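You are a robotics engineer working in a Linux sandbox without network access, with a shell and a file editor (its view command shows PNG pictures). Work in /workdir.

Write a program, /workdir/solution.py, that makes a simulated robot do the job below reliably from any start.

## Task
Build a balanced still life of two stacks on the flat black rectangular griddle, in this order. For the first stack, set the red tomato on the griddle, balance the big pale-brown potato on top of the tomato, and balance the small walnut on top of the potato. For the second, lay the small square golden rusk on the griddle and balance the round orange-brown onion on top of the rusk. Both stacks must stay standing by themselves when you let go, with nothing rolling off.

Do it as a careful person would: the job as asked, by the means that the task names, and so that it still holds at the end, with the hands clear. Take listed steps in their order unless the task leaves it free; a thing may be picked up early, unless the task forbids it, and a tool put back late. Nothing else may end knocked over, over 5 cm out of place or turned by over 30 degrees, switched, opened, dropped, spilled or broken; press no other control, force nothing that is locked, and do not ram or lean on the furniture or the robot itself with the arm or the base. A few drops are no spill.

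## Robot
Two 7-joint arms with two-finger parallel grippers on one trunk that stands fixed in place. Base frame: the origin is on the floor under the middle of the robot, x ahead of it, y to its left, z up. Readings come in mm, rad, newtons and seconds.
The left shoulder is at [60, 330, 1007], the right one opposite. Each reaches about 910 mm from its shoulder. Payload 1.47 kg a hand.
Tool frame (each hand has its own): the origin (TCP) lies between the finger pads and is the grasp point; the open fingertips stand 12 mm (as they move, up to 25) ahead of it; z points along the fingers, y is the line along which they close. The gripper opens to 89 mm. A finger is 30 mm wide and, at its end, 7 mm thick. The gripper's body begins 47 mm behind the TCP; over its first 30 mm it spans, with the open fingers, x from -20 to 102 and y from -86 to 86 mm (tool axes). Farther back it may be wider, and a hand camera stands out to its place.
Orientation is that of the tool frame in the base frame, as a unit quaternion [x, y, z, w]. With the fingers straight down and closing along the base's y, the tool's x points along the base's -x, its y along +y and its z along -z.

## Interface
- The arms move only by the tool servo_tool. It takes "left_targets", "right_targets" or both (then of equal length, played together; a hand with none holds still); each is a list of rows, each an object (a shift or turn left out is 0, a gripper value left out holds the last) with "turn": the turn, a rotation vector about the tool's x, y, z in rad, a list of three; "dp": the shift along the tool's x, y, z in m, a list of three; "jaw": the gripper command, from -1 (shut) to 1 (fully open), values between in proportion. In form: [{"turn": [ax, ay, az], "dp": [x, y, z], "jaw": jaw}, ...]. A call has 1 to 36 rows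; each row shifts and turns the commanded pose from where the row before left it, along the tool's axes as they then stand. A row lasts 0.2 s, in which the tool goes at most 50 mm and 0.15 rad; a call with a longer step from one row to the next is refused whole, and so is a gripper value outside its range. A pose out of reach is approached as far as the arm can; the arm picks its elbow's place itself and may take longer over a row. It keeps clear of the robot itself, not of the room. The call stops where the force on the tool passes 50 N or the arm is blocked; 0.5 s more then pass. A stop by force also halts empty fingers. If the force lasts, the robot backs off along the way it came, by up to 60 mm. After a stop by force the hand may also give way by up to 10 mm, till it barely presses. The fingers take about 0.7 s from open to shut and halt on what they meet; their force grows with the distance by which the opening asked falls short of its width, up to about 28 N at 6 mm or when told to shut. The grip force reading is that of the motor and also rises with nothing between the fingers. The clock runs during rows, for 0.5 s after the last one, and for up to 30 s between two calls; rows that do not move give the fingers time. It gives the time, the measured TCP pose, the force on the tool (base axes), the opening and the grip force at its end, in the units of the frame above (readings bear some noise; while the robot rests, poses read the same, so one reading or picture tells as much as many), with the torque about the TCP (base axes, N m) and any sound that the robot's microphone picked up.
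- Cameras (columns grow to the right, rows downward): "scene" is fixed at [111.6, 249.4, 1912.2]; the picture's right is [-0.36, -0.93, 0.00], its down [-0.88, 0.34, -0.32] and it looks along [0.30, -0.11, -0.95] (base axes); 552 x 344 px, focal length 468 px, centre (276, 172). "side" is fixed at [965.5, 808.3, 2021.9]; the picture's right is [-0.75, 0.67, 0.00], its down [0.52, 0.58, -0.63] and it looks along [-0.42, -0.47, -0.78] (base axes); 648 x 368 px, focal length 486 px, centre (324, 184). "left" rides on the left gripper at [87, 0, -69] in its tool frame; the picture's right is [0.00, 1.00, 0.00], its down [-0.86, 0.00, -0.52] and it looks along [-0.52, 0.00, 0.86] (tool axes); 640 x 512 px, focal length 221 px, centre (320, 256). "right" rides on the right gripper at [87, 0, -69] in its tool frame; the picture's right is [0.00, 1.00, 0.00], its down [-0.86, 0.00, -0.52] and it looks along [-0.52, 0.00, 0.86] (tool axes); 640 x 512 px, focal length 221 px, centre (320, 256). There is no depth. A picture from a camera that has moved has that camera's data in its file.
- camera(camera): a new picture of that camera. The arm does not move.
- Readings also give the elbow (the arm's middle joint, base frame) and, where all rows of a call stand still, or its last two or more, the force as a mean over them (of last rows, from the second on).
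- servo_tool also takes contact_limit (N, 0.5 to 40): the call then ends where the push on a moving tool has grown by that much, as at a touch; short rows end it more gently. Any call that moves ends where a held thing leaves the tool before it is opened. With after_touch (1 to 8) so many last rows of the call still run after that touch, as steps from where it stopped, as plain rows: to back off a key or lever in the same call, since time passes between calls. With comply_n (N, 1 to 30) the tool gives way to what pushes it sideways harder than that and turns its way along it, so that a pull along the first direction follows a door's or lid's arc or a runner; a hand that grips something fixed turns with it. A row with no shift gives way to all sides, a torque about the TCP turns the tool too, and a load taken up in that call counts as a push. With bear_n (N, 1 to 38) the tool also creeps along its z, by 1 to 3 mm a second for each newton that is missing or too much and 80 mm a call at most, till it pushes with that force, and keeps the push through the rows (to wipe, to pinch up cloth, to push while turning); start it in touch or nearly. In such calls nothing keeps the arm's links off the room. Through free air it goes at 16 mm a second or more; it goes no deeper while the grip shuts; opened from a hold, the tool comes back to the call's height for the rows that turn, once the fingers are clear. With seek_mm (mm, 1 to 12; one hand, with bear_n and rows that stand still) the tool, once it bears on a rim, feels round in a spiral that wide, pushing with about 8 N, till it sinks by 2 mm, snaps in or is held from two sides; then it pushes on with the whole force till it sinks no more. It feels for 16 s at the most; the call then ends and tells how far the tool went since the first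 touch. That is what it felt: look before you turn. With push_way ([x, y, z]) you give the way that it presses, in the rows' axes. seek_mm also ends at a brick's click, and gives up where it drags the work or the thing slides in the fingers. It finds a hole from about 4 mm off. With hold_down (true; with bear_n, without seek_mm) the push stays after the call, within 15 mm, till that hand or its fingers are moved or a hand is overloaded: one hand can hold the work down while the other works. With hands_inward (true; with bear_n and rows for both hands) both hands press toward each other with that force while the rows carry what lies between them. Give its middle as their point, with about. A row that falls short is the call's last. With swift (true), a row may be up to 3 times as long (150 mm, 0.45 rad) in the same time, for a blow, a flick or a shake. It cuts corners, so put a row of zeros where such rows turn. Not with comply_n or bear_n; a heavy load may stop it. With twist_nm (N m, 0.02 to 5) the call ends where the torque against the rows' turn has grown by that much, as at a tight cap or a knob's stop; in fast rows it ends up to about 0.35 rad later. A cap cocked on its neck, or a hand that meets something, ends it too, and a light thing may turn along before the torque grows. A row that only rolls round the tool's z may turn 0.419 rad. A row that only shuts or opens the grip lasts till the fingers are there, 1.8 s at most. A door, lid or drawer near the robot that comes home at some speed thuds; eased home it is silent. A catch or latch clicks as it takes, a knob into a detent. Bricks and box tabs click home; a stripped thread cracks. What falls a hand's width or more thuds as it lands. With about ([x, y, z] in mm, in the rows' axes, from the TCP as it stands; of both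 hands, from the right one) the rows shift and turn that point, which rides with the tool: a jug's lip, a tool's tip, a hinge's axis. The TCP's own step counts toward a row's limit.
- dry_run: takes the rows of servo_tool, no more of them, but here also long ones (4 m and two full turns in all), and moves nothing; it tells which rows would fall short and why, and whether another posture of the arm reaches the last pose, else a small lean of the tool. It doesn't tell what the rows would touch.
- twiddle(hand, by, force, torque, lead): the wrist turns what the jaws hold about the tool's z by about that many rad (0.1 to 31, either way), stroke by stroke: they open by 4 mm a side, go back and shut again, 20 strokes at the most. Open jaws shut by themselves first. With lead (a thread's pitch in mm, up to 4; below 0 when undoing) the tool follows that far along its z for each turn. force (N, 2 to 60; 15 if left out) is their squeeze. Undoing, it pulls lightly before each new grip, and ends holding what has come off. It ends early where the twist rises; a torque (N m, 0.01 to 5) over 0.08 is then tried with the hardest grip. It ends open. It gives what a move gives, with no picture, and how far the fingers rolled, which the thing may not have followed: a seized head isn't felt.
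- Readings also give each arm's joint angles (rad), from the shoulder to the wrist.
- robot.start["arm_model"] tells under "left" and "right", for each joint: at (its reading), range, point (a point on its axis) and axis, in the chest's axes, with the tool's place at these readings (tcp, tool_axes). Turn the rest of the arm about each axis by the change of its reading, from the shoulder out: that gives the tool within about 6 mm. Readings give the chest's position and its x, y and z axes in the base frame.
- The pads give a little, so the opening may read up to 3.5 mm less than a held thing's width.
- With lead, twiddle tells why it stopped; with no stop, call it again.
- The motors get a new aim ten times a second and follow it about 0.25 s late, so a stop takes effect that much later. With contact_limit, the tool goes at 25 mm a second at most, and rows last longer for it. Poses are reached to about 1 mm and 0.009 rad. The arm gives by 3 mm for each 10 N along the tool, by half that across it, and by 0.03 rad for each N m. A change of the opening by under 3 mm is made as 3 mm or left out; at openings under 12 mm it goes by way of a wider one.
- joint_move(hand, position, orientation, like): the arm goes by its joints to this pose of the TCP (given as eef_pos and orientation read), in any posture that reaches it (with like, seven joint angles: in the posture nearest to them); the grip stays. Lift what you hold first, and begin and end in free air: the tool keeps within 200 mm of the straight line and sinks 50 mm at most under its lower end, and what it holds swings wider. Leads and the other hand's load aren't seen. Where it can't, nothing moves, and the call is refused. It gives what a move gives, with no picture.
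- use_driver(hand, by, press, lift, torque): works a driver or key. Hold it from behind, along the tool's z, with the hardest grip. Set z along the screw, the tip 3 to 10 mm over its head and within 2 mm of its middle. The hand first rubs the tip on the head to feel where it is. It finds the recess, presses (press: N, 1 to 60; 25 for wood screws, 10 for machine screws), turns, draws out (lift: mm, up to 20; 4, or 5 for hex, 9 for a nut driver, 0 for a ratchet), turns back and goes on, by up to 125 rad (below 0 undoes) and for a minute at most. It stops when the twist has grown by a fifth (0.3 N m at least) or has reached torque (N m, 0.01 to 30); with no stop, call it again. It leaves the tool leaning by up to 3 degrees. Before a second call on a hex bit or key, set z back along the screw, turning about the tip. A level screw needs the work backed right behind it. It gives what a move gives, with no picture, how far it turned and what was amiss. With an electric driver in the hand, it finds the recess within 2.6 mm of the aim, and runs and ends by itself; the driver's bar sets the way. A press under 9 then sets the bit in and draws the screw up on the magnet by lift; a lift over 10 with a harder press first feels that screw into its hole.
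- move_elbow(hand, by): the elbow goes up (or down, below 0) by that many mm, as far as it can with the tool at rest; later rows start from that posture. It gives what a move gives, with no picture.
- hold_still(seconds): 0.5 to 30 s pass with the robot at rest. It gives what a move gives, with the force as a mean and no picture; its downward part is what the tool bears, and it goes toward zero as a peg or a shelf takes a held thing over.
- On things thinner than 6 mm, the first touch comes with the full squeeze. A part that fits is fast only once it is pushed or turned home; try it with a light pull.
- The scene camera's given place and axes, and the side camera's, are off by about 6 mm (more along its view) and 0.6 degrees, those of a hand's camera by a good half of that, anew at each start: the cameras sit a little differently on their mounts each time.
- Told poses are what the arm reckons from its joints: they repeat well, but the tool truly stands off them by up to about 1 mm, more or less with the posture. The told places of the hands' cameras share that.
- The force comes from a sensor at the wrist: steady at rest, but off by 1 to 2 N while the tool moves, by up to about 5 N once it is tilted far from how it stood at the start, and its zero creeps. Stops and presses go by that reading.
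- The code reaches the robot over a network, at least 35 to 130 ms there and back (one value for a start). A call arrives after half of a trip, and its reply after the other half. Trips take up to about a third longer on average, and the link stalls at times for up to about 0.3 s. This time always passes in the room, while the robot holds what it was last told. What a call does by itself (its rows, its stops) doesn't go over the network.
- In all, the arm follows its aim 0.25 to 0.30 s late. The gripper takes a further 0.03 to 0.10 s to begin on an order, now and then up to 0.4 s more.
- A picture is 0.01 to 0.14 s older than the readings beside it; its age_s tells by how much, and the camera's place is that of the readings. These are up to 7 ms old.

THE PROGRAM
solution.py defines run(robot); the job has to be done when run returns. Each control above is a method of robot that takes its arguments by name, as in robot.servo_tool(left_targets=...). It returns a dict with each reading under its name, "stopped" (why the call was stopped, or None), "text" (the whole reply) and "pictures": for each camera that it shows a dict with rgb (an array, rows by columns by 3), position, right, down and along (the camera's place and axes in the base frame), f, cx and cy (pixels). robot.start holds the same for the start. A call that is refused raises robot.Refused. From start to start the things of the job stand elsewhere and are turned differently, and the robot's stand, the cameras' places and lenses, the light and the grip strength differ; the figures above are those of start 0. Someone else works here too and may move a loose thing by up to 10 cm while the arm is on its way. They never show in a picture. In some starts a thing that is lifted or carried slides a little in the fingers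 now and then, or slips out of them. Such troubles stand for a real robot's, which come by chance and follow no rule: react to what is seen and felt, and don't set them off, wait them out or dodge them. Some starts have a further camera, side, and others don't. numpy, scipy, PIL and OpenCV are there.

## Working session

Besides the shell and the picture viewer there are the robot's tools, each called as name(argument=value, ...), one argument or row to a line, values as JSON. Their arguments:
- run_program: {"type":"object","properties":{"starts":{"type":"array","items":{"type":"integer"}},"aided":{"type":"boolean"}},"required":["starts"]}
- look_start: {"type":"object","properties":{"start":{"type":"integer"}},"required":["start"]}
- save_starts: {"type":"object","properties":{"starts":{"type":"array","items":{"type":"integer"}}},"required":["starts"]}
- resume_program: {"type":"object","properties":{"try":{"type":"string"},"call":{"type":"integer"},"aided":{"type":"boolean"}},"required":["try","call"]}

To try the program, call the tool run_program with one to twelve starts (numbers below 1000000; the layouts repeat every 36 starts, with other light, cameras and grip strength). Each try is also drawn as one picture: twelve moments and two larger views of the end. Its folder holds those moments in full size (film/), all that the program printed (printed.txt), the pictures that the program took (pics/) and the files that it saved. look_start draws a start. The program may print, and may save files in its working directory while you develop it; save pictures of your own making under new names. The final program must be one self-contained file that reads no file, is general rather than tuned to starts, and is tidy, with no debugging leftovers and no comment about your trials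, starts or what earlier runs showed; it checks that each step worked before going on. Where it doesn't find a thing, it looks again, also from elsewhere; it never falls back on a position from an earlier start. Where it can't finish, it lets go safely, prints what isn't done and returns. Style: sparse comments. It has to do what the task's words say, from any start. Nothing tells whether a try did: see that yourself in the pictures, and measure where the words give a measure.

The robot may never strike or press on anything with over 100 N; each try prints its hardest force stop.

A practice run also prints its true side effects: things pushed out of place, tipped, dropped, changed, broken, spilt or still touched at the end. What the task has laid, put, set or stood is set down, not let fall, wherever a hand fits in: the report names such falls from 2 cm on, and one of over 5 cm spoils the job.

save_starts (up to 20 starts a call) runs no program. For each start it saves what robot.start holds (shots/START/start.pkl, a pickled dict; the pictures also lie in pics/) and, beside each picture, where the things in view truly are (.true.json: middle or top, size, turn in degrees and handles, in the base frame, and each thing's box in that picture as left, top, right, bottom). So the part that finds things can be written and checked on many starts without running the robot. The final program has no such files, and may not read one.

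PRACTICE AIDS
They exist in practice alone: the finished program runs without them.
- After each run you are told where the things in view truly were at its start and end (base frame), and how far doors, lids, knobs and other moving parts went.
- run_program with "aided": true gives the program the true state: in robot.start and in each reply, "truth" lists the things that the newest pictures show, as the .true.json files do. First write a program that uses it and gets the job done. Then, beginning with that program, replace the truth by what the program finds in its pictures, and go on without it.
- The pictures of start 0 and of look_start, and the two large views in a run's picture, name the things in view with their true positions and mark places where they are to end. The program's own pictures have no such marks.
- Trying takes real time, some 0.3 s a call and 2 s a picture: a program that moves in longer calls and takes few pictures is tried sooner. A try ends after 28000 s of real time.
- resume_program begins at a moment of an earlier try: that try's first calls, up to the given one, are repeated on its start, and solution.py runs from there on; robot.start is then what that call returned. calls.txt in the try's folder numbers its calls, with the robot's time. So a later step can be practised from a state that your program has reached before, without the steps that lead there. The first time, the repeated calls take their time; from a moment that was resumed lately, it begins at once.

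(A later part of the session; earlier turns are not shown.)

```bash
cd /workdir/runs; for s in 7 10 ; do echo "=== $s"; cut -c1-170 017_start$s/log.txt | grep -v 'set_gap\|evidence.* 1 \|^   [a-z]\|settle_\|move FAIL.*injected' | cut -c6- | head -90; done
```

```text
=== 7
   4 first_look left floor 883.6 [265.7 177.4 883.6 753.8 340.5 883.6]
  73 survey griddle (array([ -0.2,  -1.1, -10.2]), np.float64(0.0))
  89 study #24 True tomato at [252. 181. 912.] err [-0.1 -0.3  0.7] dyaw 0 tilt 0/7 n3 e0.93 lean 0 
  89 grasp tomato spin -16 tilt 0 spare 16 hold (0, 0) turn 0 of 0 flat [439.8 174.9 894.8]
 111 weigh_up #28 at [251. 181. 940.] err [-0.5  0.2  0.2] dyaw -1 tilt 1/7 e2.00 sh 0.58 grip [ 0.2  1.9 15.4] F7.9 gap 41.6
 114 INJECT drop tomato [305.6 176.2 970.3]
 114 travel SETBACK the tomato slipped out of the fingers
 135 study #33 True tomato at [300. 193. 912.] err [ 0.2 -0.1  0.6] dyaw -54 tilt 77/84 n4 e1.08 lean 77 
 135 grasp tomato ROUGH spin 32 tilt -17 spare 11 hold (0.0, 0.0) turn 66 of 77 flat [439.8 174.9 894.8]
 158 weigh_up #37 at [298. 193. 941.] err [-1.8  0.2 -0.2] dyaw -59 tilt 77/84 e1.52 sh 0.46 grip [-2.1  0.1 13.9] F7.5 gap 46.4
 158 route via z 988 -> [410. 117. 963.]
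 164 weigh_up #38 at [414. 125. 953.] err [-0.6 -0.5 -1.7] dyaw 0 tilt 9/20 e1.44 sh 0.46 0.64 grip [-1.6 -0.2 14.1] F8.0 gap 46.4
 166 weigh_up #39 at [441. 175. 927.] err [-0.3  0.2 -1.2] dyaw -2 tilt 7/20 e1.11 sh 0.64 0.63 grip [-1.  -0.2 14.1] F7.7 gap 46.4
 180 touch_down True off [-0.4  0.1 -2.2] F [0.4 0.4 0.7 0.7 0.7 0.5 0.5 0.6 0.3 1.9]
 180 release tomato ASIDE
 211 study #43 True tomato at [439. 170. 915.] err [ 0.4 -0.1  0.5] dyaw 1 tilt 0/7 n4 e1.46 lean 0 
 226 study #46 True potato at [279.  87. 915.] err [ 0.3 -0.5  1.4] dyaw 0 tilt 0/0 n3 e0.95 lean 0 
 226 grasp potato spin 53 tilt 0 spare 16 hold (0, 0) turn 0 of 0 flat [437.9 170.7 937.5]
 242 weigh_up #50 at [279.  86. 945.] err [-0.   0.   1.1] dyaw 0 tilt 0/0 e0.81 sh 0.47 grip [-1.   0.2  6.7] F17.4 gap 56.3
 247 INJECT drop potato [419.7 189.6 996.2]
 247 travel SETBACK the potato slipped out of the fingers
 275 evidence #53 -1 walnut at [269. 277. 906.] err [0.4 0.5 0.6] dyaw 0 tilt 1/0 n15 e0.84
 275 evidence #52 -1 tomato at [439. 170. 915.] err [-22.6  -2.1   0.5] dyaw -11 tilt 0/7 n4 e1.46
 275 evidence #53 -1 tomato at [439. 170. 915.] err [-22.6  -2.1   0.5] dyaw -11 tilt 0/7 n4 e1.46
 275 study #55 True potato at [385. 152. 920.] err [-0.2 -0.4  1.5] dyaw 0 tilt 0/0 n4 e1.58 lean 0 LOST tomato 
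 296 study #59 True tomato at [462. 172. 916.] err [0.4 0.  0.5] dyaw 1 tilt 0/7 n4 e1.19 lean 0 
 319 evidence #61 -1 walnut at [269. 277. 906.] err [0.4 0.5 0.6] dyaw 0 tilt 1/0 n15 e0.84
 319 study #63 True potato at [385. 152. 920.] err [ 0.1 -0.4  1.6] dyaw 0 tilt 0/0 n4 e1.27 lean 0 
 319 grasp potato NONE
 319 grasp potato ROUGH spin 41 tilt 0 spare 11 hold (0.0, 0.0) turn 0 of 0 flat [629.8 174.9 894.8]
 338 weigh_up #67 at [385. 153. 949.] err [ 0.5 -0.1  0.7] dyaw 0 tilt 0/0 e0.81 sh 0.55 grip [ 0.7 -1.5  1.3] F17.3 gap 78.4
 338 route via z 984 -> [575. 176. 956.]
 344 weigh_up #68 SLID at [576. 178. 953.] err [0.1 0.2 0.9] dyaw 0 tilt 4/5 e0.71 sh 0.58 grip [ 0.  -1.6  2.9] F15.7 gap 78.1
 344 weigh_up #69 at [576. 178. 953.] err [0.1 0.2 0.9] dyaw 0 tilt 4/5 e0.69 sh 0.58 0.59 grip [ 0.1 -1.6  2.9] F15.7 gap 78.1
 344 end MB 257
=== 10
   5 first_look left floor 895.1 [271.7 228.  895.1 740.1 348.2 895.1]
  73 survey griddle (array([ -1.1,  -0.9, -10.3]), np.float64(0.0))
  90 evidence #22 -1 potato at [251. 142. 915.] err [-56.6  11.6   1.3] dyaw 3 tilt 0/0 n12 e1.28
  90 evidence #23 -1 potato at [251. 142. 915.] err [-56.6  11.6   1.3] dyaw 3 tilt 0/0 n12 e1.28
  90 evidence #24 -1 potato at [251. 142. 915.] err [-56.6  11.6   1.3] dyaw 3 tilt 0/0 n12 e1.28
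  90 study #24 True tomato at [299. 226. 912.] err [-0.2  0.4  0.7] dyaw 0 tilt 0/7 n3 e1.05 lean 0 LOST potato 
 104 study #28 True potato at [308. 130. 915.] err [-0.2 -0.   1.2] dyaw 0 tilt 0/0 n3 e0.84 lean 0 
 114 evidence #30 -1 potato at [308. 130. 915.] err [-0.2 -0.   1.2] dyaw 0 tilt 0/0 n3 e0.84
 114 study #31 True tomato at [299. 227. 911.] err [-0.3  0.6  0.4] dyaw 0 tilt 0/7 n3 e1.17 lean 0 
 114 grasp tomato spin -11 tilt 0 spare 16 hold (0, 0) turn 0 of 0 flat [461.9 148.1 894.7]
 129 weigh_up #35 at [299. 228. 940.] err [-0.2  0.3 -0.5] dyaw -2 tilt 3/7 e1.27 sh 0.64 grip [-0.   0.4 16.1] F6.2 gap 46.7
 132 INJECT drop tomato [412.5 194.2 970.8]
 132 travel SETBACK the tomato slipped out of the fingers
 156 study #40 True tomato at [314. 201. 915.] err [-0.2  0.9  0.8] dyaw 54 tilt 99/105 n4 e1.32 lean 99 
 156 grasp tomato ROUGH spin -81 tilt -17 spare 11 hold (0.0, 6.0) turn 77 of 99 flat [461.9 148.1 894.7]
 178 weigh_up #44 at [314. 202. 943.] err [0.1 1.9 0.3] dyaw 52 tilt 99/104 e1.57 sh 0.59 grip [-0.7 -0.7 20.4] F6.5 gap 46.0
 178 route via z 976 -> [507. 204. 966.]
 184 weigh_up #45 at [492. 196. 956.] err [-1.   0.3 -1.1] dyaw 4 tilt 22/28 e1.88 sh 0.59 0.66 grip [ 0.1 -0.4 20. ] F6.7 gap 46.0
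 185 weigh_up #46 at [464. 149. 930.] err [-0.4  0.4  0.9] dyaw 3 tilt 20/28 e1.82 sh 0.66 0.65 grip [ 1.2 -0.2 19.2] F6.3 gap 46.0
 201 touch_down True off [-0.2  0.2 -2.4] F [-0.6 -0.6 -0.6 -0.6 -0.6 -0.6 -0.7 -0.7 -0.7 -0.1  2.5]
 201 release tomato ASIDE
 231 evidence #50 -1 potato at [308. 130. 915.] err [-0.2 -0.   1.2] dyaw 0 tilt 0/0 n3 e0.84
 231 study #50 True tomato at [469. 156. 916.] err [0.4 0.6 0.7] dyaw 0 tilt 0/7 n4 e1.14 lean 0 
 243 study #53 True potato at [308. 130. 915.] err [-0.4 -0.3  1.3] dyaw 0 tilt 0/0 n3 e0.69 lean 0 
 243 grasp potato spin 131 tilt 0 spare 10 hold (0, 0) turn 0 of 0 flat [468.6 154.1 937.7]
 256 weigh_up #57 at [308. 130. 945.] err [-0.3 -0.2  0.4] dyaw 0 tilt 0/0 e0.65 sh 0.44 grip [-1.   0.6  4.7] F17.4 gap 56.4
 261 move FAIL [ 426.  190. 1002.] lean [-0.1 -0.2  0. ] spin -0.3 off [-21.2 -10.7  -7.6] J [ 1.  -0.5 -0.5  2.4 -0.3  1.1  0.4] | stopped in row 19 (left hand): th
 261 travel SETBACK the potato slipped out of the fingers
 293 study #62 True potato at [397. 174. 927.] err [-0.6 -0.1  0.7] dyaw 1 tilt 22/23 n4 e1.20 lean 22 
 311 study #66 True tomato at [470. 156. 915.] err [-0.2  0.6  0.4] dyaw 0 tilt 0/7 n4 e1.06 lean 0 
 337 study #70 True potato at [398. 174. 927.] err [-0.4 -0.1  0.7] dyaw 1 tilt 21/23 n4 e1.26 lean 21 
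 337 grasp potato ROUGH spin 27 tilt 0 spare 11 hold (0.0, 0.0) turn 21 of 21 flat [631.9 148.1 894.7]
 353 weigh_up #74 at [398. 173. 957.] err [-0.4 -0.   0.6] dyaw 1 tilt 21/23 e0.94 sh 0.44 grip [0.3 0.5 5.7] F18.1 gap 55.9
 353 route via z 994 -> [595. 103. 959.]
 357 INJECT drop potato [581.9 108.3 994.4]
 357 travel SETBACK the potato slipped out of the fingers
 388 study #79 True potato at [564.  88. 921.] err [-0.1 -0.2  1. ] dyaw 13 tilt 113/113 n4 e1.33 lean 75 
 408 study #83 True tomato at [470. 155. 915.] err [-0.4  0.4  0.4] dyaw 0 tilt 0/7 n4 e1.13 lean 0 
 434 study #87 True potato at [564.  88. 921.] err [ 0.1 -0.2  1.1] dyaw 13 tilt 113/113 n4 e1.24 lean 75 
 434 grasp potato ROUGH spin -86 tilt 0 spare 11 hold (-8.0, 3.0) turn 21 of 75 flat [631.9 148.1 894.7]
 456 weigh_up #91 at [564.  87. 951.] err [0.5 0.6 0.5] dyaw 9 tilt 112/104 e2.07 sh 0.59 grip [10.1 -3.1 10.1] F17.3 gap 49.7
 460 weigh_up #92 at [592. 184. 958.] err [-0.3 -0.2  1.1] dyaw 9 tilt 132/127 e1.76 sh 0.59 0.57 grip [10.2 -2.9  9.8] F17.2 gap 49.7
 462 weigh_up #93 at [634. 149. 931.] err [ 0.1  0.1 -0.2] dyaw 9 tilt 132/127 e1.89 sh 0.59 0.58 grip [10.2 -2.8 10.1] F16.7 gap 49.7
 475 touch_down True off [ 0.7  0.5 -0.9] F [-1.9 -2.  -2.  -2.  -2.  -2.  -2.  -1.8  1.1]
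 475 release potato ASIDE
 505 study #97 True potato at [634. 142. 921.] err [-0.1  0.1  1.1] dyaw 14 tilt 114/113 n4 e1.10 lean 74 
 505 grasp potato ROUGH spin -22 tilt 0 spare 11 hold (0.0, 0.0) turn 21 of 74 flat [631.9 148.1 894.7]
 522 weigh_up #101 at [634. 143. 950.] err [-0.7 -0.5  0.1] dyaw 15 tilt 113/113 e0.74 sh 0.46 grip [ 0.4 -3.7  9.1] F18.1 gap 54.1
 524 weigh_up #102 at [583. 170. 959.] err [-0.9  0.4  0.8] dyaw 13 tilt 135/136 e0.89 sh 0.46 0.32 grip [ 0.1 -3.5  9.2] F18.1 gap 54.1
 526 weigh_up #103 at [634. 151. 931.] err [ 0.  -0.1 -0.2] dyaw 12 tilt 135/136 e0.99 sh 0.46 0.44 grip [ 0.2 -3.6  9.2] F17.8 gap 54.1
 539 touch_down True off [ 0.6  0.3 -0.7] F [-1.9 -2.  -1.9 -1.9 -1.9 -1.9 -2.  -1.8  1.2]
 539 release potato ASIDE
 569 study #107 True potato at [635. 144. 921.] err [-0.6  0.6  0.9] dyaw 13 tilt 114/113 n4 e1.12 lean 74 
 569 grasp potato ROUGH spin -13 tilt 0 spare 11 hold (0.0, 0.0) turn 21 of 74 flat [631.9 148.1 894.7]
 587 weigh_up #111 at [636. 145. 950.] err [-0.5  0.6 -0.4] dyaw 15 tilt 113/113 e1.06 sh 0.47 grip [ 0.4 -3.6  9.9] F17.7 gap 54.1
 589 weigh_up #112 at [583. 171. 959.] err [-0.8  0.4  0. ] dyaw 13 tilt 135/135 e0.99 sh 0.47 0.34 grip [ 0.5 -3.5  9.6] F17.4 gap 54.1
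 590 weigh_up #113 at [635. 151. 932.] err [-1.   0.1 -0.4] dyaw 12 tilt 135/136 e1.07 sh 0.47 0.43 grip [ 0.5 -3.6  9.8] F17.2 gap 54.1
 605 touch_down True off [ 1.1  1.4 -1. ] F [-2.1 -2.  -2.2 -2.2 -2.1 -2.3 -2.2 -2.  -1.5  1.4]
 605 release potato ASIDE
 636 study #117 True potato at [636. 142. 921.] err [-0.2  0.3  0.9] dyaw 14 tilt 114/113 n4 e1.15 lean 74 
 636 grasp potato ROUGH spin -5 tilt 0 spare 11 hold (0.0, 0.0) turn 21 of 74 flat [631.9 148.1 894.7]
 653 weigh_up #121 at [636. 143. 950.] err [-0.2  0.5 -0.4] dyaw 14 tilt 112/113 e0.87 sh 0.42 grip [-0.  -3.5  8.1] F17.8 gap 54.1
 655 weigh_up #122 at [583. 170. 957.] err [-0.7  0.3  0.3] dyaw 13 tilt 134/136 e1.11 sh 0.42 0.32 grip [ 0.2 -3.3  7.9] F17.4 gap 54.1
 657 weigh_up #123 at [634. 150. 930.] err [-0.8 -0.1 -0.3] dyaw 13 tilt 134/136 e0.97 sh 0.42 0.43 grip [-0.  -3.4  8.1] F17.7 gap 54.1
 668 touch_down True off [ 0.9 -0.2 -1. ] F [-2.  -2.  -2.1 -2.1 -2.  -2.  -1.9  0.7]
 668 release potato ASIDE
 699 study #127 True potato at [634. 141. 921.] err [0.1 0.5 1. ] dyaw 14 tilt 114/113 n4 e1.09 lean 74 
 699 grasp potato ROUGH spin -5 tilt 0 spare 11 hold (0.0, 0.0) turn 21 of 74 flat [631.9 148.1 894.7]
 717 weigh_up #131 at [634. 142. 950.] err [-0.7  0.4  0.3] dyaw 14 tilt 112/113 e1.00 sh 0.43 grip [-1.  -3.5  8.4] F17.5 gap 54.1
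 719 weigh_up #132 at [584. 170. 957.] err [-0.9  0.5  0.2] dyaw 11 tilt 134/131 e1.35 sh 0.43 0.34 grip [-1.2 -3.5  8.4] F16.3 gap 52.0
 721 weigh_up #133 at [635. 150. 931.] err [-0.6  0.2 -0.4] dyaw 10 tilt 131/131 e1.18 sh 0.43 0.44 grip [-1.  -3.2  7.8] F16.2 gap 52.0
 732 touch_down True off [ 2.6  0.4 -1.4] F [-1.9 -1.9 -1.8 -1.9 -1.8 -1.8 -1.9 -0.3]
 732 release potato ASIDE
 764 study #137 True potato at [638. 141. 921.] err [-0.3 -0.2  1. ] dyaw 13 tilt 114/113 n4 e1.14 lean 74 
 764 grasp potato ROUGH spin -5 tilt 0 spare 11 hold (0.0, 0.0) turn 21 of 74 flat [631.9 148.1 894.7]
 782 move FAIL [636. 138. 960.] lean [0. 0. 0.] spin -0.1 off [ 0.  -0.5 -0.7] J [ 0.6  0.5 -0.4  1.4  0.2  1.3 -0.2] | stopped in row 5 (left hand): the held thing 
 782 weigh_up SETBACK the potato slipped out of the fingers
 811 study #146 True potato at [631. 141. 921.] err [0.1 0.5 0.9] dyaw 13 tilt 113/113 n4 e1.26 lean 75 
 831 evidence #148 -1 potato at [631. 141. 921.] err [0.1 0.5 0.9] dyaw 13 tilt 113/113 n4 e1.26
 831 study #150 True tomato at [470. 155. 915.] err [-0.3  0.5  0.5] dyaw 0 tilt 0/7 n4 e1.09 lean 0 
 860 study #154 True potato at [631. 141. 921.] err [0.1 0.6 1. ] dyaw 13 tilt 114/113 n4 e1.10 lean 74 
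 860 grasp potato ROUGH spin -24 tilt 0 spare 11 hold (0.0, 0.0) turn 21 of 74 flat [631.9 148.1 894.7]
 876 weigh_up #158 at [630. 141. 949.] err [-0.6  0.7  0.5] dyaw 14 tilt 113/113 e1.00 sh 0.46 grip [ 0.1 -3.9  9.8] F17.6 gap 54.1
 879 weigh_up #159 at [583. 170. 959.] err [-0.4  0.6  0.8] dyaw 11 tilt 135/136 e1.00 sh 0.46 0.33 grip [ 0.2 -3.6  9.8] F18.0 gap 54.1
 880 weigh_up #160 at [633. 149. 931.] err [-0.5  0.3  0.5] dyaw 11 tilt 135/136 e0.89 sh 0.46 0.43 grip [ 0.3 -3.7  9.9] F17.7 gap 54.1
 894 touch_down True off [-0.2 -0.2 -0.7] F [-1.7 -1.5 -1.5 -1.4 -1.4 -1.5 -1.5 -1.2 -1.1  1.8]
 894 release potato ASIDE
 926 study #164 True potato at [634. 141. 921.] err [-0.6  0.2  1.2] dyaw 13 tilt 114/113 n4 e1.04 lean 74 
 926 grasp potato ROUGH spin -7 tilt 0 spare 11 hold (0.0, 0.0) turn 21 of 74 flat [631.9 148.1 894.7]
 944 weigh_up #168 at [635. 141. 950.] err [-0.4  0.3  0.4] dyaw 14 tilt 113/113 e0.95 sh 0.41 grip [-0.  -3.3 10.2] F17.7 gap 54.1
```

```bash
cd /workdir/runs; for f in 01[2-7]_start*/log.txt; do grep -H -n 'slipped\|SLID\|INJECT' $f | grep -v INJECT.*xx | awk -F: '{print $1, $3}' | cut -c1-150; done | awk '{ if ($0 ~ /INJECT/) {skip=1; next} if (skip && $0 ~ /slipped/) {skip=0; next} print}' | sed 's/\/log.txt//' | cut -c1-150; echo; for f in 01[2-7]_start*/log.txt; do grep -h 'grasp [a-z]* .*spin' $f | awk '{print $4}'; done | sort | uniq -c
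```

```text
016_start15  326  188 touch_down SETBACK the potato slipped out of the fingers
016_start15  326  188 step SETBACK the potato slipped out of the fingers
016_start25  328  187 touch_down SETBACK the potato slipped out of the fingers
016_start25  328  187 step SETBACK the potato slipped out of the fingers
017_start10  579  261 travel SETBACK the potato slipped out of the fingers
017_start10 1705  782 weigh_up SETBACK the potato slipped out of the fingers
017_start10 2190 1028 weigh_up #182 SLID at [699. 240. 939.] err [-0.1 -0.8  2. ] dyaw 0 tilt 4/3 e0.53 sh 0.70 grip [-0.8  0.  25.2] F17.7 ga
017_start11  751  369 weigh_up SETBACK the walnut slipped out of the fingers
017_start12 2662 1386 weigh_up #276 SLID at [568.  86. 954.] err [ 0.4  1.7 -0.7] dyaw 0 tilt 47/36 e0.74 sh 0.44 grip [ 2.1 -8.2 14.4] F8.7 g
017_start14  361  172 weigh_up #38 SLID at [475. 177. 954.] err [ 0.4  0.2 -0.1] dyaw -87 tilt 109/108 e1.38 sh 0.71 grip [-7.1 -0.2 17.4] F4.
017_start6  237  135 weigh_up #28 SLID at [259. 299. 932.] err [ 0.8  1.8 -7.6] dyaw -1 tilt 2/7 e0.88 sh 0.37 grip [-4.6 -1.8 22.4] F6.2 gap 
017_start7  745  344 weigh_up #68 SLID at [576. 178. 953.] err [0.1 0.2 0.9] dyaw 0 tilt 4/5 e0.71 sh 0.58 grip [ 0.  -1.6  2.9] F15.7 gap 78.

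     15 onion
     42 potato
     15 rusk
     32 tomato
     16 walnut
```

```bash
cd /workdir/runs; for s in 11 12 14 ; do echo "=== $s"; cut -c1-170 017_start$s/log.txt | grep -v 'set_gap\|evidence.* 1 \|^   [a-z]\|settle_\|move FAIL.*injected\|weigh_up #[0-9]* at\|touch_down True\|route via' | cut -c6- | head -64; done
```

```text
=== 11
   6 first_look left floor 898.7 [272.4 274.3 898.7 744.6 422.4 898.7]
  82 survey griddle (array([ 0.5, -2.7, -9.5]), np.float64(0.0))
  98 evidence #22 -1 potato at [276. 178. 916.] err [ 0.  -0.7  1.9] dyaw 0 tilt 0/0 n14 e1.26
  98 study #24 True tomato at [264. 275. 912.] err [ 0.7 -1.   1.4] dyaw -2 tilt 0/7 n3 e1.48 lean 0 
  98 grasp tomato spin 131 tilt 14 spare 16 hold (0, 0) turn 0 of 0 flat [440.5 276.3 895.5]
 116 INJECT drop tomato [321.5 258.8 971.4]
 116 travel SETBACK the tomato slipped out of the fingers
 144 study #33 True tomato at [289. 278. 912.] err [ 0.9 -0.6  1.1] dyaw -1 tilt 0/7 n4 e1.43 lean 0 
 144 grasp tomato spin 5 tilt 0 spare 16 hold (0, 0) turn 0 of 0 flat [440.5 276.3 895.5]
 180 release tomato 
 195 study #42 True tomato at [439. 277. 917.] err [ 1.  -0.7  1.8] dyaw 0 tilt 0/7 n3 e1.08 lean 0 
 208 study #45 True potato at [276. 178. 916.] err [ 0.2 -0.8  1.9] dyaw 0 tilt 0/0 n3 e0.93 lean 0 
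 208 grasp potato spin 13 tilt 0 spare 16 hold (0, 0) turn 0 of 0 flat [440.4 277.2 938.9]
 231 INJECT drop potato [321.8 192.9 969.2]
 231 travel SETBACK the potato slipped out of the fingers
 256 study #54 True potato at [290. 185. 916.] err [ 0.1 -0.8  1.8] dyaw 0 tilt 0/0 n4 e1.11 lean 0 
 271 study #57 True tomato at [439. 278. 917.] err [ 1.  -0.3  1.8] dyaw 0 tilt 0/7 n3 e1.07 lean 0 
 284 study #61 True potato at [290. 185. 916.] err [ 0. -1.  2.] dyaw 0 tilt 0/0 n4 e1.22 lean 0 
 284 grasp potato spin 16 tilt 0 spare 16 hold (0, 0) turn 0 of 0 flat [440.5 277.8 938.9]
 320 release potato REL [-1.2 -0.7 46. ] yaw -31 tilt 8/7
 338 study #71 True potato at [438. 276. 962.] err [ 0.5 -1.1  1.2] dyaw 0 tilt 8/9 n3 e0.90 lean 8 REL [-1.   0.3 46. ] yaw -31 tilt 9/7
 354 study #74 True walnut at [270. 379. 906.] err [ 0.9 -0.2  1.4] dyaw 0 tilt 1/0 n3 e1.10 lean 1 
 354 grasp walnut spin 103 tilt 42 spare 16 hold (0, 0) turn 0 of 1 flat [440.4 277.3 983.7]
 369 move FAIL [278. 362. 955.] lean [ 0.7  0.3 -0. ] spin 1.9 off [ 0.1 -0.1  0.1] J [-0.6 -0.7  0.9  2.6 -0.1  1.5  2.1] | stopped in row 5 (left hand): the held t
 369 weigh_up SETBACK the walnut slipped out of the fingers
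 395 study #83 True walnut at [326. 394. 904.] err [ 1.5 -0.3  2.3] dyaw -13 tilt 129/123 n4 e1.98 lean 23 
 408 study #86 True potato at [439. 276. 962.] err [ 0.6 -1.   1.3] dyaw 0 tilt 9/9 n3 e0.93 lean 9 REL [-1.   0.3 46. ] yaw -31 tilt 9/7
 434 study #91 True walnut at [326. 394. 904.] err [ 1.4 -0.5  2.2] dyaw -4 tilt 123/123 n4 e1.34 lean 17 
 434 grasp walnut ROUGH NONE
 434 fetch SETBACK there is no room to take the walnut
 457 study #94 True potato at [439. 276. 962.] err [ 0.6 -1.   1.4] dyaw 0 tilt 8/9 n3 e0.96 lean 8 REL [-1.   0.3 46. ] yaw -31 tilt 9/7
 473 study #98 True walnut at [327. 394. 904.] err [ 1.6 -0.3  2.2] dyaw -9 tilt 119/123 n4 e1.41 lean 13 
 473 grasp walnut ROUGH NONE
 473 fetch SETBACK there is no room to take the walnut
 491 study #101 True potato at [439. 276. 962.] err [ 0.6 -1.   1.5] dyaw 0 tilt 9/9 n3 e1.09 lean 9 REL [-1.   0.3 46. ] yaw -31 tilt 9/7
 509 study #105 True walnut at [327. 394. 904.] err [ 1.7 -0.3  2.1] dyaw -7 tilt 121/123 n4 e1.42 lean 14 
 509 grasp walnut ROUGH NONE
 509 fetch SETBACK there is no room to take the walnut
 527 study #108 True potato at [439. 276. 962.] err [ 0.5 -0.8  1.3] dyaw 0 tilt 9/9 n3 e1.01 lean 9 REL [-1.   0.3 46. ] yaw -31 tilt 9/7
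 543 study #112 True walnut at [326. 394. 904.] err [ 1.4 -0.   2.1] dyaw -5 tilt 123/123 n4 e1.47 lean 17 
 543 grasp walnut ROUGH NONE
 543 fetch SETBACK there is no room to take the walnut
 562 study #115 True potato at [438. 276. 962.] err [ 0.5 -0.5  1.3] dyaw 0 tilt 9/9 n3 e0.99 lean 9 REL [-1.   0.3 46. ] yaw -31 tilt 9/7
 587 study #120 True walnut at [326. 394. 904.] err [1.  0.1 2. ] dyaw -3 tilt 123/123 n4 e1.52 lean 17 
 587 grasp walnut ROUGH NONE
 587 fetch SETBACK there is no room to take the walnut
 610 study #123 True potato at [438. 276. 962.] err [ 0.4 -0.5  1.1] dyaw 0 tilt 8/9 n3 e0.87 lean 8 REL [-1.   0.3 46. ] yaw -31 tilt 9/7
 626 study #127 True walnut at [326. 394. 904.] err [1.3 0.1 2.1] dyaw -5 tilt 123/123 n4 e1.45 lean 16 
 626 grasp walnut ROUGH NONE
 626 fetch SETBACK there is no room to take the walnut
 644 study #130 True potato at [438. 276. 962.] err [ 0.4 -0.6  1.3] dyaw 0 tilt 9/9 n3 e1.05 lean 9 REL [-1.   0.3 46. ] yaw -31 tilt 9/7
 670 study #135 True walnut at [326. 394. 904.] err [1.3 0.1 2.1] dyaw -6 tilt 123/123 n4 e1.22 lean 16 
 670 grasp walnut ROUGH NONE
 670 fetch SETBACK there is no room to take the walnut
 693 study #138 True potato at [438. 276. 962.] err [ 0.3 -0.5  1.1] dyaw 0 tilt 8/9 n3 e0.89 lean 8 REL [-1.   0.3 46. ] yaw -31 tilt 9/7
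 719 study #143 True walnut at [326. 394. 904.] err [ 1.3 -0.   2.1] dyaw -6 tilt 122/123 n4 e1.47 lean 16 
 719 grasp walnut ROUGH NONE
 719 fetch SETBACK there is no room to take the walnut
 742 study #146 True potato at [438. 277. 962.] err [ 0.4 -0.5  1.2] dyaw 0 tilt 8/9 n3 e0.80 lean 8 REL [-1.   0.3 46. ] yaw -31 tilt 9/7
 765 study #151 True walnut at [326. 394. 904.] err [1.3 0.1 2. ] dyaw -5 tilt 123/123 n4 e1.41 lean 17 
 765 grasp walnut ROUGH NONE
 765 fetch SETBACK there is no room to take the walnut
 789 study #154 True potato at [439. 276. 962.] err [ 0.5 -0.5  1. ] dyaw 0 tilt 8/9 n3 e0.88 lean 8 REL [-1.   0.3 46. ] yaw -31 tilt 9/7
 794 move FAIL [646. 420. 982.] lean [ 0.4 -0.1  0. ] spin -2.0 off [ 1.2 -3.3 60. ] J [-0.9  1.1  1.9  1.4 -1.6  2.  -1.3] | stopped in row 3 (left hand): the arm w
=== 12
   5 first_look left floor 886.8 [314.9 199.2 886.8 727.9 326.7 886.8]
  69 survey griddle (array([ -0.6,  -2.1, -11.2]), np.float64(0.0))
  83 study #24 True tomato at [313. 212. 911.] err [-0.6  0.2 -0.1] dyaw -1 tilt 0/7 n3 e1.01 lean 0 
  83 grasp tomato spin -53 tilt 0 spare 16 hold (0, 0) turn 0 of 0 flat [489.4 178.9 893.8]
 116 release tomato 
 132 study #33 True tomato at [488. 181. 915.] err [0.3 0.2 0.4] dyaw 0 tilt 0/7 n3 e0.97 lean 0 
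 141 study #36 True potato at [310. 102. 915.] err [ 0.1 -0.6  0.5] dyaw 0 tilt 0/0 n3 e0.75 lean 0 
 141 grasp potato spin -60 tilt 0 spare 16 hold (0, 0) turn 0 of 0 flat [489.6 180.4 937.4]
 157 INJECT drop potato [384.7 146.9 978.1]
 157 travel SETBACK the potato slipped out of the fingers
 184 study #45 True potato at [319. 127. 918.] err [0.1 0.3 0.4] dyaw 2 tilt 45/47 n4 e1.39 lean 45 
 194 study #48 True tomato at [488. 181. 915.] err [-0.   0.   0.5] dyaw 1 tilt 0/7 n3 e1.12 lean 0 
 215 study #52 True potato at [319. 127. 918.] err [0.2 0.4 0.5] dyaw 2 tilt 45/47 n4 e1.33 lean 45 
 215 grasp potato ROUGH spin -80 tilt 0 spare 11 hold (0.0, 6.0) turn 22 of 45 flat [659.4 178.9 893.8]
 255 release potato ASIDE
 288 evidence #59 -1 rusk at [680. 317. 903.] err [-0.  -0.5  0.6] dyaw -179 tilt 0/0 n12 e0.94
 288 evidence #61 -1 rusk at [680. 317. 903.] err [-0.  -0.5  0.6] dyaw -179 tilt 0/0 n12 e0.94
 288 evidence #59 -1 onion at [778. 340. 920.] err [-0.6 -0.4 -0.3] dyaw 0 tilt 1/16 n9 e0.77
 288 study #62 True potato at [663. 183. 919.] err [-0.3 -0.1  0.7] dyaw 0 tilt 1/0 n4 e1.16 lean 1 LOST rusk 
 308 study #66 True rusk at [680. 318. 902.] err [-0.1 -0.2 -0.1] dyaw 0 tilt 0/0 n3 e0.96 lean 0 
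 318 study #69 True tomato at [488. 181. 915.] err [-0.1  0.1  0.3] dyaw 0 tilt 0/7 n3 e0.90 lean 0 
 341 evidence #70 -1 rusk at [680. 318. 902.] err [-0.1 -0.2 -0.1] dyaw 0 tilt 0/0 n3 e0.96
 341 evidence #70 -1 onion at [778. 340. 920.] err [-0.6 -0.4 -0.3] dyaw 0 tilt 1/16 n9 e0.77
 341 study #73 True potato at [663. 183. 919.] err [-0.3 -0.3  0.8] dyaw 0 tilt 0/0 n4 e1.21 lean 0 
 341 grasp potato spin 0 tilt 0 spare 16 hold (0, 0) turn 0 of 0 flat [489.3 180.2 937.3]
 373 release potato REL [-0.7 -1.2 47. ] yaw -29 tilt 5/7
 391 study #83 True potato at [488. 178. 961.] err [ 0.1  0.4 -0.5] dyaw 0 tilt 9/9 n3 e0.96 lean 9 REL [-2.9 -0.8 46. ] yaw -29 tilt 9/7
 411 study #86 True walnut at [319. 281. 905.] err [0.4 0.2 0. ] dyaw -1 tilt 0/0 n3 e1.08 lean 0 
 411 grasp walnut spin -102 tilt -17 spare 16 hold (0, 0) turn 0 of 0 flat [490.4 178.6 982. ]
 425 INJECT drop walnut [ 417.2  225.4 1026.8]
 425 travel SETBACK the walnut slipped out of the fingers
 450 study #95 True walnut at [308. 240. 904.] err [-0.8  0.3 -0.3] dyaw 41 tilt 145/142 n4 e1.60 lean 103 
 468 study #98 True potato at [488. 178. 961.] err [ 0.1  0.4 -0.2] dyaw 0 tilt 9/9 n3 e0.97 lean 9 REL [-2.9 -0.8 46. ] yaw -29 tilt 9/7
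 494 study #102 True walnut at [308. 240. 904.] err [-0.8  0.3  0. ] dyaw 34 tilt 141/142 n4 e1.67 lean 108 
 494 grasp walnut ROUGH spin -70 tilt 0 spare 11 hold (0.0, 6.0) turn 21 of 108 flat [659.4 178.9 893.8]
 532 release walnut ASIDE
 562 evidence #109 -1 rusk at [680. 318. 902.] err [-0.1 -0.2 -0.1] dyaw 0 tilt 0/0 n3 e0.96
 562 study #112 True walnut at [662. 181. 909.] err [ 0.2 -0.3  0.8] dyaw 132 tilt 157/156 n4 e1.24 lean 81 LOST rusk 
 588 study #116 True rusk at [680. 318. 902.] err [-0.   0.2  0.4] dyaw -179 tilt 0/0 n3 e0.92 lean 0 
 604 study #119 True potato at [488. 178. 961.] err [ 0.1  0.4 -0.4] dyaw 0 tilt 9/9 n3 e0.99 lean 9 REL [-2.9 -0.8 46. ] yaw -29 tilt 9/7
 626 evidence #120 -1 rusk at [680. 318. 902.] err [-0.   0.2  0.4] dyaw -179 tilt 0/0 n3 e0.92
 626 evidence #122 -1 rusk at [680. 318. 902.] err [-0.   0.2  0.4] dyaw -179 tilt 0/0 n3 e0.92
 626 study #123 True walnut at [662. 181. 909.] err [0.5 0.  0.6] dyaw 144 tilt 157/156 n4 e1.46 lean 79 
 626 grasp walnut ROUGH spin 81 tilt 42 spare 11 hold (0.0, 0.0) turn 68 of 79 flat [659.4 178.9 893.8]
 666 release walnut ASIDE
 694 evidence #130 -1 rusk at [680. 318. 902.] err [-0.   0.2  0.4] dyaw -179 tilt 0/0 n3 e0.92
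 694 study #133 True walnut at [663. 180. 907.] err [-0.4  0.2  1. ] dyaw -11 tilt 121/123 n4 e1.57 lean 14 LOST rusk 
 714 study #137 True rusk at [680. 318. 902.] err [-0.2 -0.  -0.1] dyaw -179 tilt 0/0 n3 e1.02 lean 0 
 726 study #140 True potato at [488. 178. 961.] err [ 0.2  0.4 -0.3] dyaw 0 tilt 9/9 n3 e1.09 lean 9 REL [-2.9 -0.8 46. ] yaw -29 tilt 9/7
 750 evidence #141 -1 rusk at [680. 318. 902.] err [-0.2 -0.  -0.1] dyaw -179 tilt 0/0 n3 e1.02
 750 evidence #142 -1 rusk at [680. 318. 902.] err [-0.2 -0.  -0.1] dyaw -179 tilt 0/0 n3 e1.02
 750 evidence #144 -1 onion at [778. 340. 920.] err [-0.6 -0.4 -0.3] dyaw 0 tilt 1/16 n9 e0.77
 750 evidence #142 -1 potato at [488. 178. 961.] err [ 0.2  0.4 -0.3] dyaw 0 tilt 9/9 n3 e1.09
 750 study #144 True walnut at [663. 180. 907.] err [-0.3 -0.3  0.9] dyaw -10 tilt 121/123 n4 e1.34 lean 14 LOST rusk,onion 
 770 study #148 True rusk at [680. 318. 902.] err [-0.1 -0.   0.1] dyaw 0 tilt 0/0 n3 e1.08 lean 0 LOST onion 
 784 study #152 True onion at [779. 340. 919.] err [ 0.   0.3 -0.7] dyaw 0 tilt 0/16 n3 e1.18 lean 0 
 798 study #155 True potato at [488. 178. 961.] err [-0.   0.2 -0.1] dyaw 0 tilt 9/9 n3 e0.98 lean 9 REL [-2.9 -0.8 46. ] yaw -29 tilt 9/7
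 823 evidence #156 -1 rusk at [680. 318. 902.] err [-0.1 -0.   0.1] dyaw 0 tilt 0/0 n3 e1.08
 823 evidence #157 -1 rusk at [680. 318. 902.] err [-0.1 -0.   0.1] dyaw 0 tilt 0/0 n3 e1.08
 823 evidence #157 -1 potato at [488. 178. 961.] err [-0.   0.2 -0.1] dyaw 0 tilt 9/9 n3 e0.98
 823 study #159 True walnut at [663. 180. 907.] err [-0.2 -0.4  0.8] dyaw -10 tilt 121/123 n4 e1.44 lean 14 LOST rusk 
 843 study #163 True rusk at [680. 318. 902.] err [-0.1 -0.1 -0.2] dyaw -179 tilt 0/0 n3 e1.03 lean 0 
 854 study #166 True potato at [488. 178. 961.] err [ 0.2  0.3 -0.1] dyaw 0 tilt 9/9 n3 e0.99 lean 9 REL [-2.9 -0.8 46. ] yaw -29 tilt 9/7
 879 evidence #167 -1 rusk at [680. 318. 902.] err [-0.1 -0.1 -0.2] dyaw -179 tilt 0/0 n3 e1.03
=== 14
   6 first_look left floor 890.5 [327.  225.1 890.5 796.5 375.  890.5]
  81 survey griddle (array([ -0.3,  -1.9, -10.7]), np.float64(0.0))
  95 study #24 True tomato at [332. 216. 912.] err [-0.4 -1.1  0.6] dyaw -2 tilt 0/7 n3 e1.18 lean 0 
  95 grasp tomato spin 70 tilt 0 spare 16 hold (0, 0) turn 0 of 0 flat [489.7 228.1 894.3]
 117 INJECT drop tomato [425.3 222.9 971. ]
 117 travel SETBACK the tomato slipped out of the fingers
 140 study #33 True tomato at [323. 218. 912.] err [ 0.8 -0.7  0.9] dyaw -132 tilt 167/173 n4 e1.42 lean 167 
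 140 grasp tomato ROUGH spin 132 tilt -17 spare 11 hold (8.0, 3.0) turn 66 of 167 flat [489.7 228.1 894.3]
 172 weigh_up #38 SLID at [475. 177. 954.] err [ 0.4  0.2 -0.1] dyaw -87 tilt 109/108 e1.38 sh 0.71 grip [-7.1 -0.2 17.4] F4.5 gap 48.3
 172 end MB 257
```

```bash
cd /workdir/runs; ls; for f in 016_start*; do echo "== $f"; grep -h -i -B3 -m2 'slipped\|held thing' $f/log.txt | cut -c1-200; grep -i -m3 'slip' $f/printed.txt; done
```

```text
004_start0
005_start0
006_start0
007_start0
008_start0
009_start0
010_start108
010_start144
010_start36
010_start72
012_start25
013_start1
013_start15
013_start2
013_start21
013_start25
013_start29
013_start8
013_start9
014_start0
015_start0
015_start1
015_start15
015_start2
015_start21
015_start25
015_start29
015_start3
015_start4
015_start5
015_start8
015_start9
016_start0
016_start15
016_start2
016_start21
016_start25
016_start4
016_start8
017_start10
017_start11
017_start12
017_start13
017_start14
017_start16
017_start6
017_start7
== 016_start0
== 016_start15
 299  173 weigh_up #42 slid False at [480. -90. 998.] err [-0.4  0.7  0.1] dyaw 0 tilt 8/8 e1.05 sh 0.45 0.48 grip [1.2 0.2 6.6] F17.8 gap 57.2
 299  173 confirm #42 True tomato at [ 474. -142.  917.] err [-1.4  0.3  2.1] dyaw 0 tilt 0/7 n4 e2.18
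 302  174 weigh_up #43 slid False at [ 474. -145.  970.] err [-0.5  0.9 -0.3] dyaw 0 tilt 8/8 e1.05 sh 0.45 0.48 grip [1.2 0.2 6.6] F17.4 gap 57.2
 326  188 touch_down SETBACK the potato slipped out of the fingers
 326  188 step SETBACK the potato slipped out of the fingers
Setback: the potato slipped out of the fingers
== 016_start2
 290  167 confirm #42 True potato at [319. 187. 914.] err [ 0.1 -0.7  0.2] dyaw 0 tilt 2/0 n6 e1.37
 294  170 set_gap 55.2 -> 59.2 F 17.4
 298  172 weigh_up #43 slid False at [319. 186. 944.] err [-0.1 -1.6 -1. ] dyaw 0 tilt 1/0 e0.55 sh 0.44 grip [-0.8  0.   5.2] F17.5 gap 59.2
 301  173 move FAIL [ 438.  262. 1003.] lean [ 0.1 -0.1  0. ] spin 0.7 off [-18.8 -12.2  -9.2] J [-0.5 -0.5  0.7  2.3  0.2  1.2  0.6] | ["left joints allow a turn about the tool's z of: [4.014, -3.316
 301  173 travel SETBACK the arm did not get there (stopped in row 5 (left hand): the held thing left the tool; the commanded pose is now the measured one)
== 016_start21
== 016_start25
 283  164 confirm #39 True potato at [279.  90. 916.] err [ 0.5 -0.8  2.3] dyaw 0 tilt 0/0 n5 e1.01
 287  167 confirm #40 True potato at [279.  90. 916.] err [ 0.4 -0.9  2.2] dyaw 0 tilt 0/0 n6 e0.88
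 291  169 set_gap 55.2 -> 56.9 F 17.6
 294  171 move FAIL [280.  90. 952.] lean [0. 0. 0.] spin 1.0 off [ 0.7  0.4 -0.1] J [ 1.  -0.5 -0.1  2.5 -0.1  1.1  1. ] | ["left joints allow a turn about the tool's z of: [5.061, -2.793]", 'stopped
--
 318  182 touch_down True off [0.1 0.  5.6] F [0.7 1.8]
 318  182 weigh_up #44 slid False at [440. 175. 972.] err [ 2.  -9.8  4.7] dyaw -46 tilt 9/55 e3.49 sh 0.55 0.47 grip [-24.7  -1.3  22.5] F17.9 gap 58.3
 323  184 weigh_up #45 slid False at [441. 176. 972.] err [  2.  -10.9   4.9] dyaw -46 tilt 9/57 e3.61 sh 0.55 0.47 grip [-24.2  -1.4  22.2] F18.5 gap 58.3
 328  187 touch_down SETBACK the potato slipped out of the fingers
Setback: the potato slipped out of the fingers
== 016_start4
 315  181 set_gap 55.2 -> 57.2 F 18.2
 318  183 weigh_up #41 slid False at [329. 120. 945.] err [-0.2 -0.1  0.7] dyaw 0 tilt 1/0 e0.60 sh 0.58 grip [1.5 0.3 5.2] F18.0 gap 57.2
 319  183 route via z 989 -> [ 522.  253. 1003.]
 328  188 move FAIL [ 522.  253. 1003.] lean [-0.1  0.   0. ] spin -2.0 off [-77.2 -52.7  -5.1] J [ 0.8 -0.3 -0.4  2.2 -0.   1.2 -0.9] | ["left joints allow a turn about the tool's z of: [2.269, -4.01
 328  188 travel SETBACK the arm did not get there (stopped in row 15 (left hand): the held thing left the tool; the commanded pose is now the measured one)
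== 016_start8
 313  178 confirm #40 True potato at [291. 139. 914.] err [ 0.4 -0.5 -0.3] dyaw 0 tilt 1/0 n6 e0.94
 317  181 set_gap 55.0 -> 57.3 F 18.3
 321  183 weigh_up #41 slid False at [291. 138. 943.] err [ 0.8 -0.1 -0.8] dyaw 0 tilt 1/0 e0.51 sh 0.44 grip [-1.1 -0.1  5.8] F18.0 gap 57.3
 326  186 move FAIL [ 396.  203. 1003.] lean [ 0.1 -0.   0. ] spin 1.1 off [-22.9 -14.1 -11. ] J [ 0.4 -0.4  0.1  2.4 -0.1  1.2  0.9] | ["left joints allow a turn about the tool's z of: [5.061, -3.491
 326  186 travel SETBACK the arm did not get there (stopped in row 12 (left hand): the held thing left the tool; the commanded pose is now the measured one)
```

```bash
cd /workdir/runs; for f in 01[345]_start*; do echo "== $f $(grep -c -i 'slip\|held thing' $f/log.txt) $(grep -c 'release' $f/log.txt) $(grep -h 'set_gap 5' $f/log.txt | head -2 | cut -c10-60 | tr '\n' ' ') $(grep -h 'weigh_up' $f/log.txt | grep 'gap 5' | head -1 | sed 's/.*grip/grip/')"; done; grep -h 'held thing' 017_start10/calls.txt 017_start11/calls.txt | head -5 | cut -c1-600; ls 017_start11; head -c 1500 017_start11/calls.txt
```

```text
== 013_start1    
== 013_start15    
== 013_start2    
== 013_start21    
== 013_start25    
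== 013_start29    
== 013_start8    
== 013_start9    
== 014_start0 0 4  grip [0.4 0.1 6.5] F17.4 gap 58.9
== 015_start0 0 1  set_gap 54.9 -> 58.4 F 17.4  grip [-0.4  0.1  6.3] F17.3 gap 58.4
== 015_start1 0 1  set_gap 55.0 -> 56.8 F 17.6  grip [-0.9  0.5  5.5] F17.4 gap 56.8
== 015_start15 0 0  
== 015_start2 0 2  set_gap 55.0 -> 58.8 F 17.3  grip [-1.4  0.2  6.3] F17.0 gap 58.8
== 015_start21 0 2  
== 015_start25 0 1  set_gap 55.1 -> 58.3 F 17.4  grip [-1.1 -0.2  6.1] F17.9 gap 58.3
== 015_start29 0 2  set_gap 55.0 -> 56.8 F 17.3  grip [-2.   0.3  8.1] F17.5 gap 56.8
== 015_start3 0 1  set_gap 55.1 -> 58.4 F 18.0  grip [-2.3  0.3  5.8] F17.8 gap 58.4
== 015_start4 0 2  set_gap 50.1 -> 50.4 F 0.2  set_gap 55.2 -> 56.9 F 17.2  grip [-0.9  0.2  4.6] F17.7 gap 56.9
== 015_start5 0 2  set_gap 55.0 -> 56.9 F 17.2  grip [-0.4  0.6  5.9] F17.3 gap 56.9
== 015_start8 0 1  set_gap 55.0 -> 57.0 F 17.4  grip [0.8 0.3 5. ] F18.2 gap 57.0
== 015_start9 0 1  set_gap 55.1 -> 57.2 F 18.4  grip [-0.4  0.   4.9] F17.9 gap 57.2
calls.txt
film
film.png
log.txt
pics
pics.pkl
printed.txt
room.pkl
solution.py
1 1.2 s servo_tool
2 6.1 s joint_move
3 7.2 s servo_tool
4 10.3 s joint_move
5 10.3 s camera
6 10.4 s camera
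7 10.4 s camera
8 12.9 s joint_move
9 14.1 s servo_tool
10 14.2 s camera
11 15.5 s servo_tool
12 15.6 s camera
13 17.2 s servo_tool
14 17.2 s camera
15 18.6 s servo_tool
16 18.6 s camera
17 20.0 s servo_tool
18 20.0 s camera
19 21.4 s servo_tool
20 21.4 s camera
21 22.8 s servo_tool
22 22.9 s camera
23 24.2 s servo_tool
24 24.3 s camera
25 25.6 s servo_tool
26 25.7 s camera
27 27.2 s servo_tool
28 27.2 s camera
29 28.6 s servo_tool
30 28.7 s camera
31 30.2 s servo_tool
32 30.2 s camera
33 31.6 s servo_tool
34 31.7 s camera
35 33.2 s servo_tool
36 33.2 s camera
37 34.6 s servo_tool
38 34.6 s camera
39 53.6 s servo_tool
40 53.7 s camera
41 58.7 s servo_tool
42 58.8 s camera
43 59.9 s servo_tool
44 67.6 s servo_tool
45 68.7 s servo_tool
46 69.6 s servo_tool
47 69.7 s camera
48 70.8 s servo_tool
49 76.8 s servo_tool
50 77.7 s servo_tool
51 77.8 s camera
52 81.8 s servo_tool
53 81.9 s camera
54 85.1 s servo_tool
55 85.1 s camera
56 93.1 s servo_tool
57 95.0 s servo_tool
58 95.1 s camera
59 96.8 s servo_tool
60 97.7 s servo_tool
61 97.8 s camera
62 102.3 s servo_tool
63 102.3 s camera
64 104.5 s servo_tool
65 104.5 s camera
66 106.9 s servo_tool
67 107.0 s camera
68 109.2 s servo_tool
69 110.5 s servo_tool
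70 111.9 s servo_tool
71 113.4 s servo_tool
72 113.5 s camera
73 114.6 s servo_tool
74 116.5 s servo_tool
75 118.2 s servo_tool
76 122.6 s servo_tool
77 122.7 s camera
78 grep: 013_start1/log.txt: No such file or directory
grep: 013_start1/log.txt: No such file or directory
grep: 013_start1/log.txt: No such file or directory
grep: 013_start1/log.txt: No such file or directory
grep: 013_start15/log.txt: No such file or directory
grep: 013_start15/log.txt: No such file or directory
grep: 013_start15/log.txt: No such file or directory
grep: 013_start15/log.txt: No such file or directory
grep: 013_start2/log.txt: No such file or directory
grep: 013_start2/log.txt: No such file or directory
grep: 013_start2/log.txt: No such file or directory
grep: 013_start2/log.txt: No such file or directory
grep: 013_start21/log.txt: No such file or directory
grep: 013_start21/log.txt: No such file or directory
grep: 013_start21/log.txt: No such file or directory
grep: 013_start21/log.txt: No such file or directory
grep: 013_start25/log.txt: No such file or directory
grep: 013_start25/log.txt: No such file or directory
grep: 013_start25/log.txt: No such file or directory
grep: 013_start25/log.txt: No such file or directory
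grep: 013_start29/log.txt: No such file or directory
grep: 013_start29/log.txt: No such file or directory
grep: 013_start29/log.txt: No such file or directory
grep: 013_start29/log.txt: No such file or directory
grep: 013_start8/log.txt: No such file or directory
grep: 013_start8/log.txt: No such file or directory
grep: 013_start8/log.txt: No such file or directory
grep: 013_start8/log.txt: No such file or directory
grep: 013_start9/log.txt: No such file or directory
grep: 013_start9/log.txt: No such file or directory
grep: 013_start9/log.txt: No such file or directory
grep: 013_start9/log.txt: No such file or directory
```

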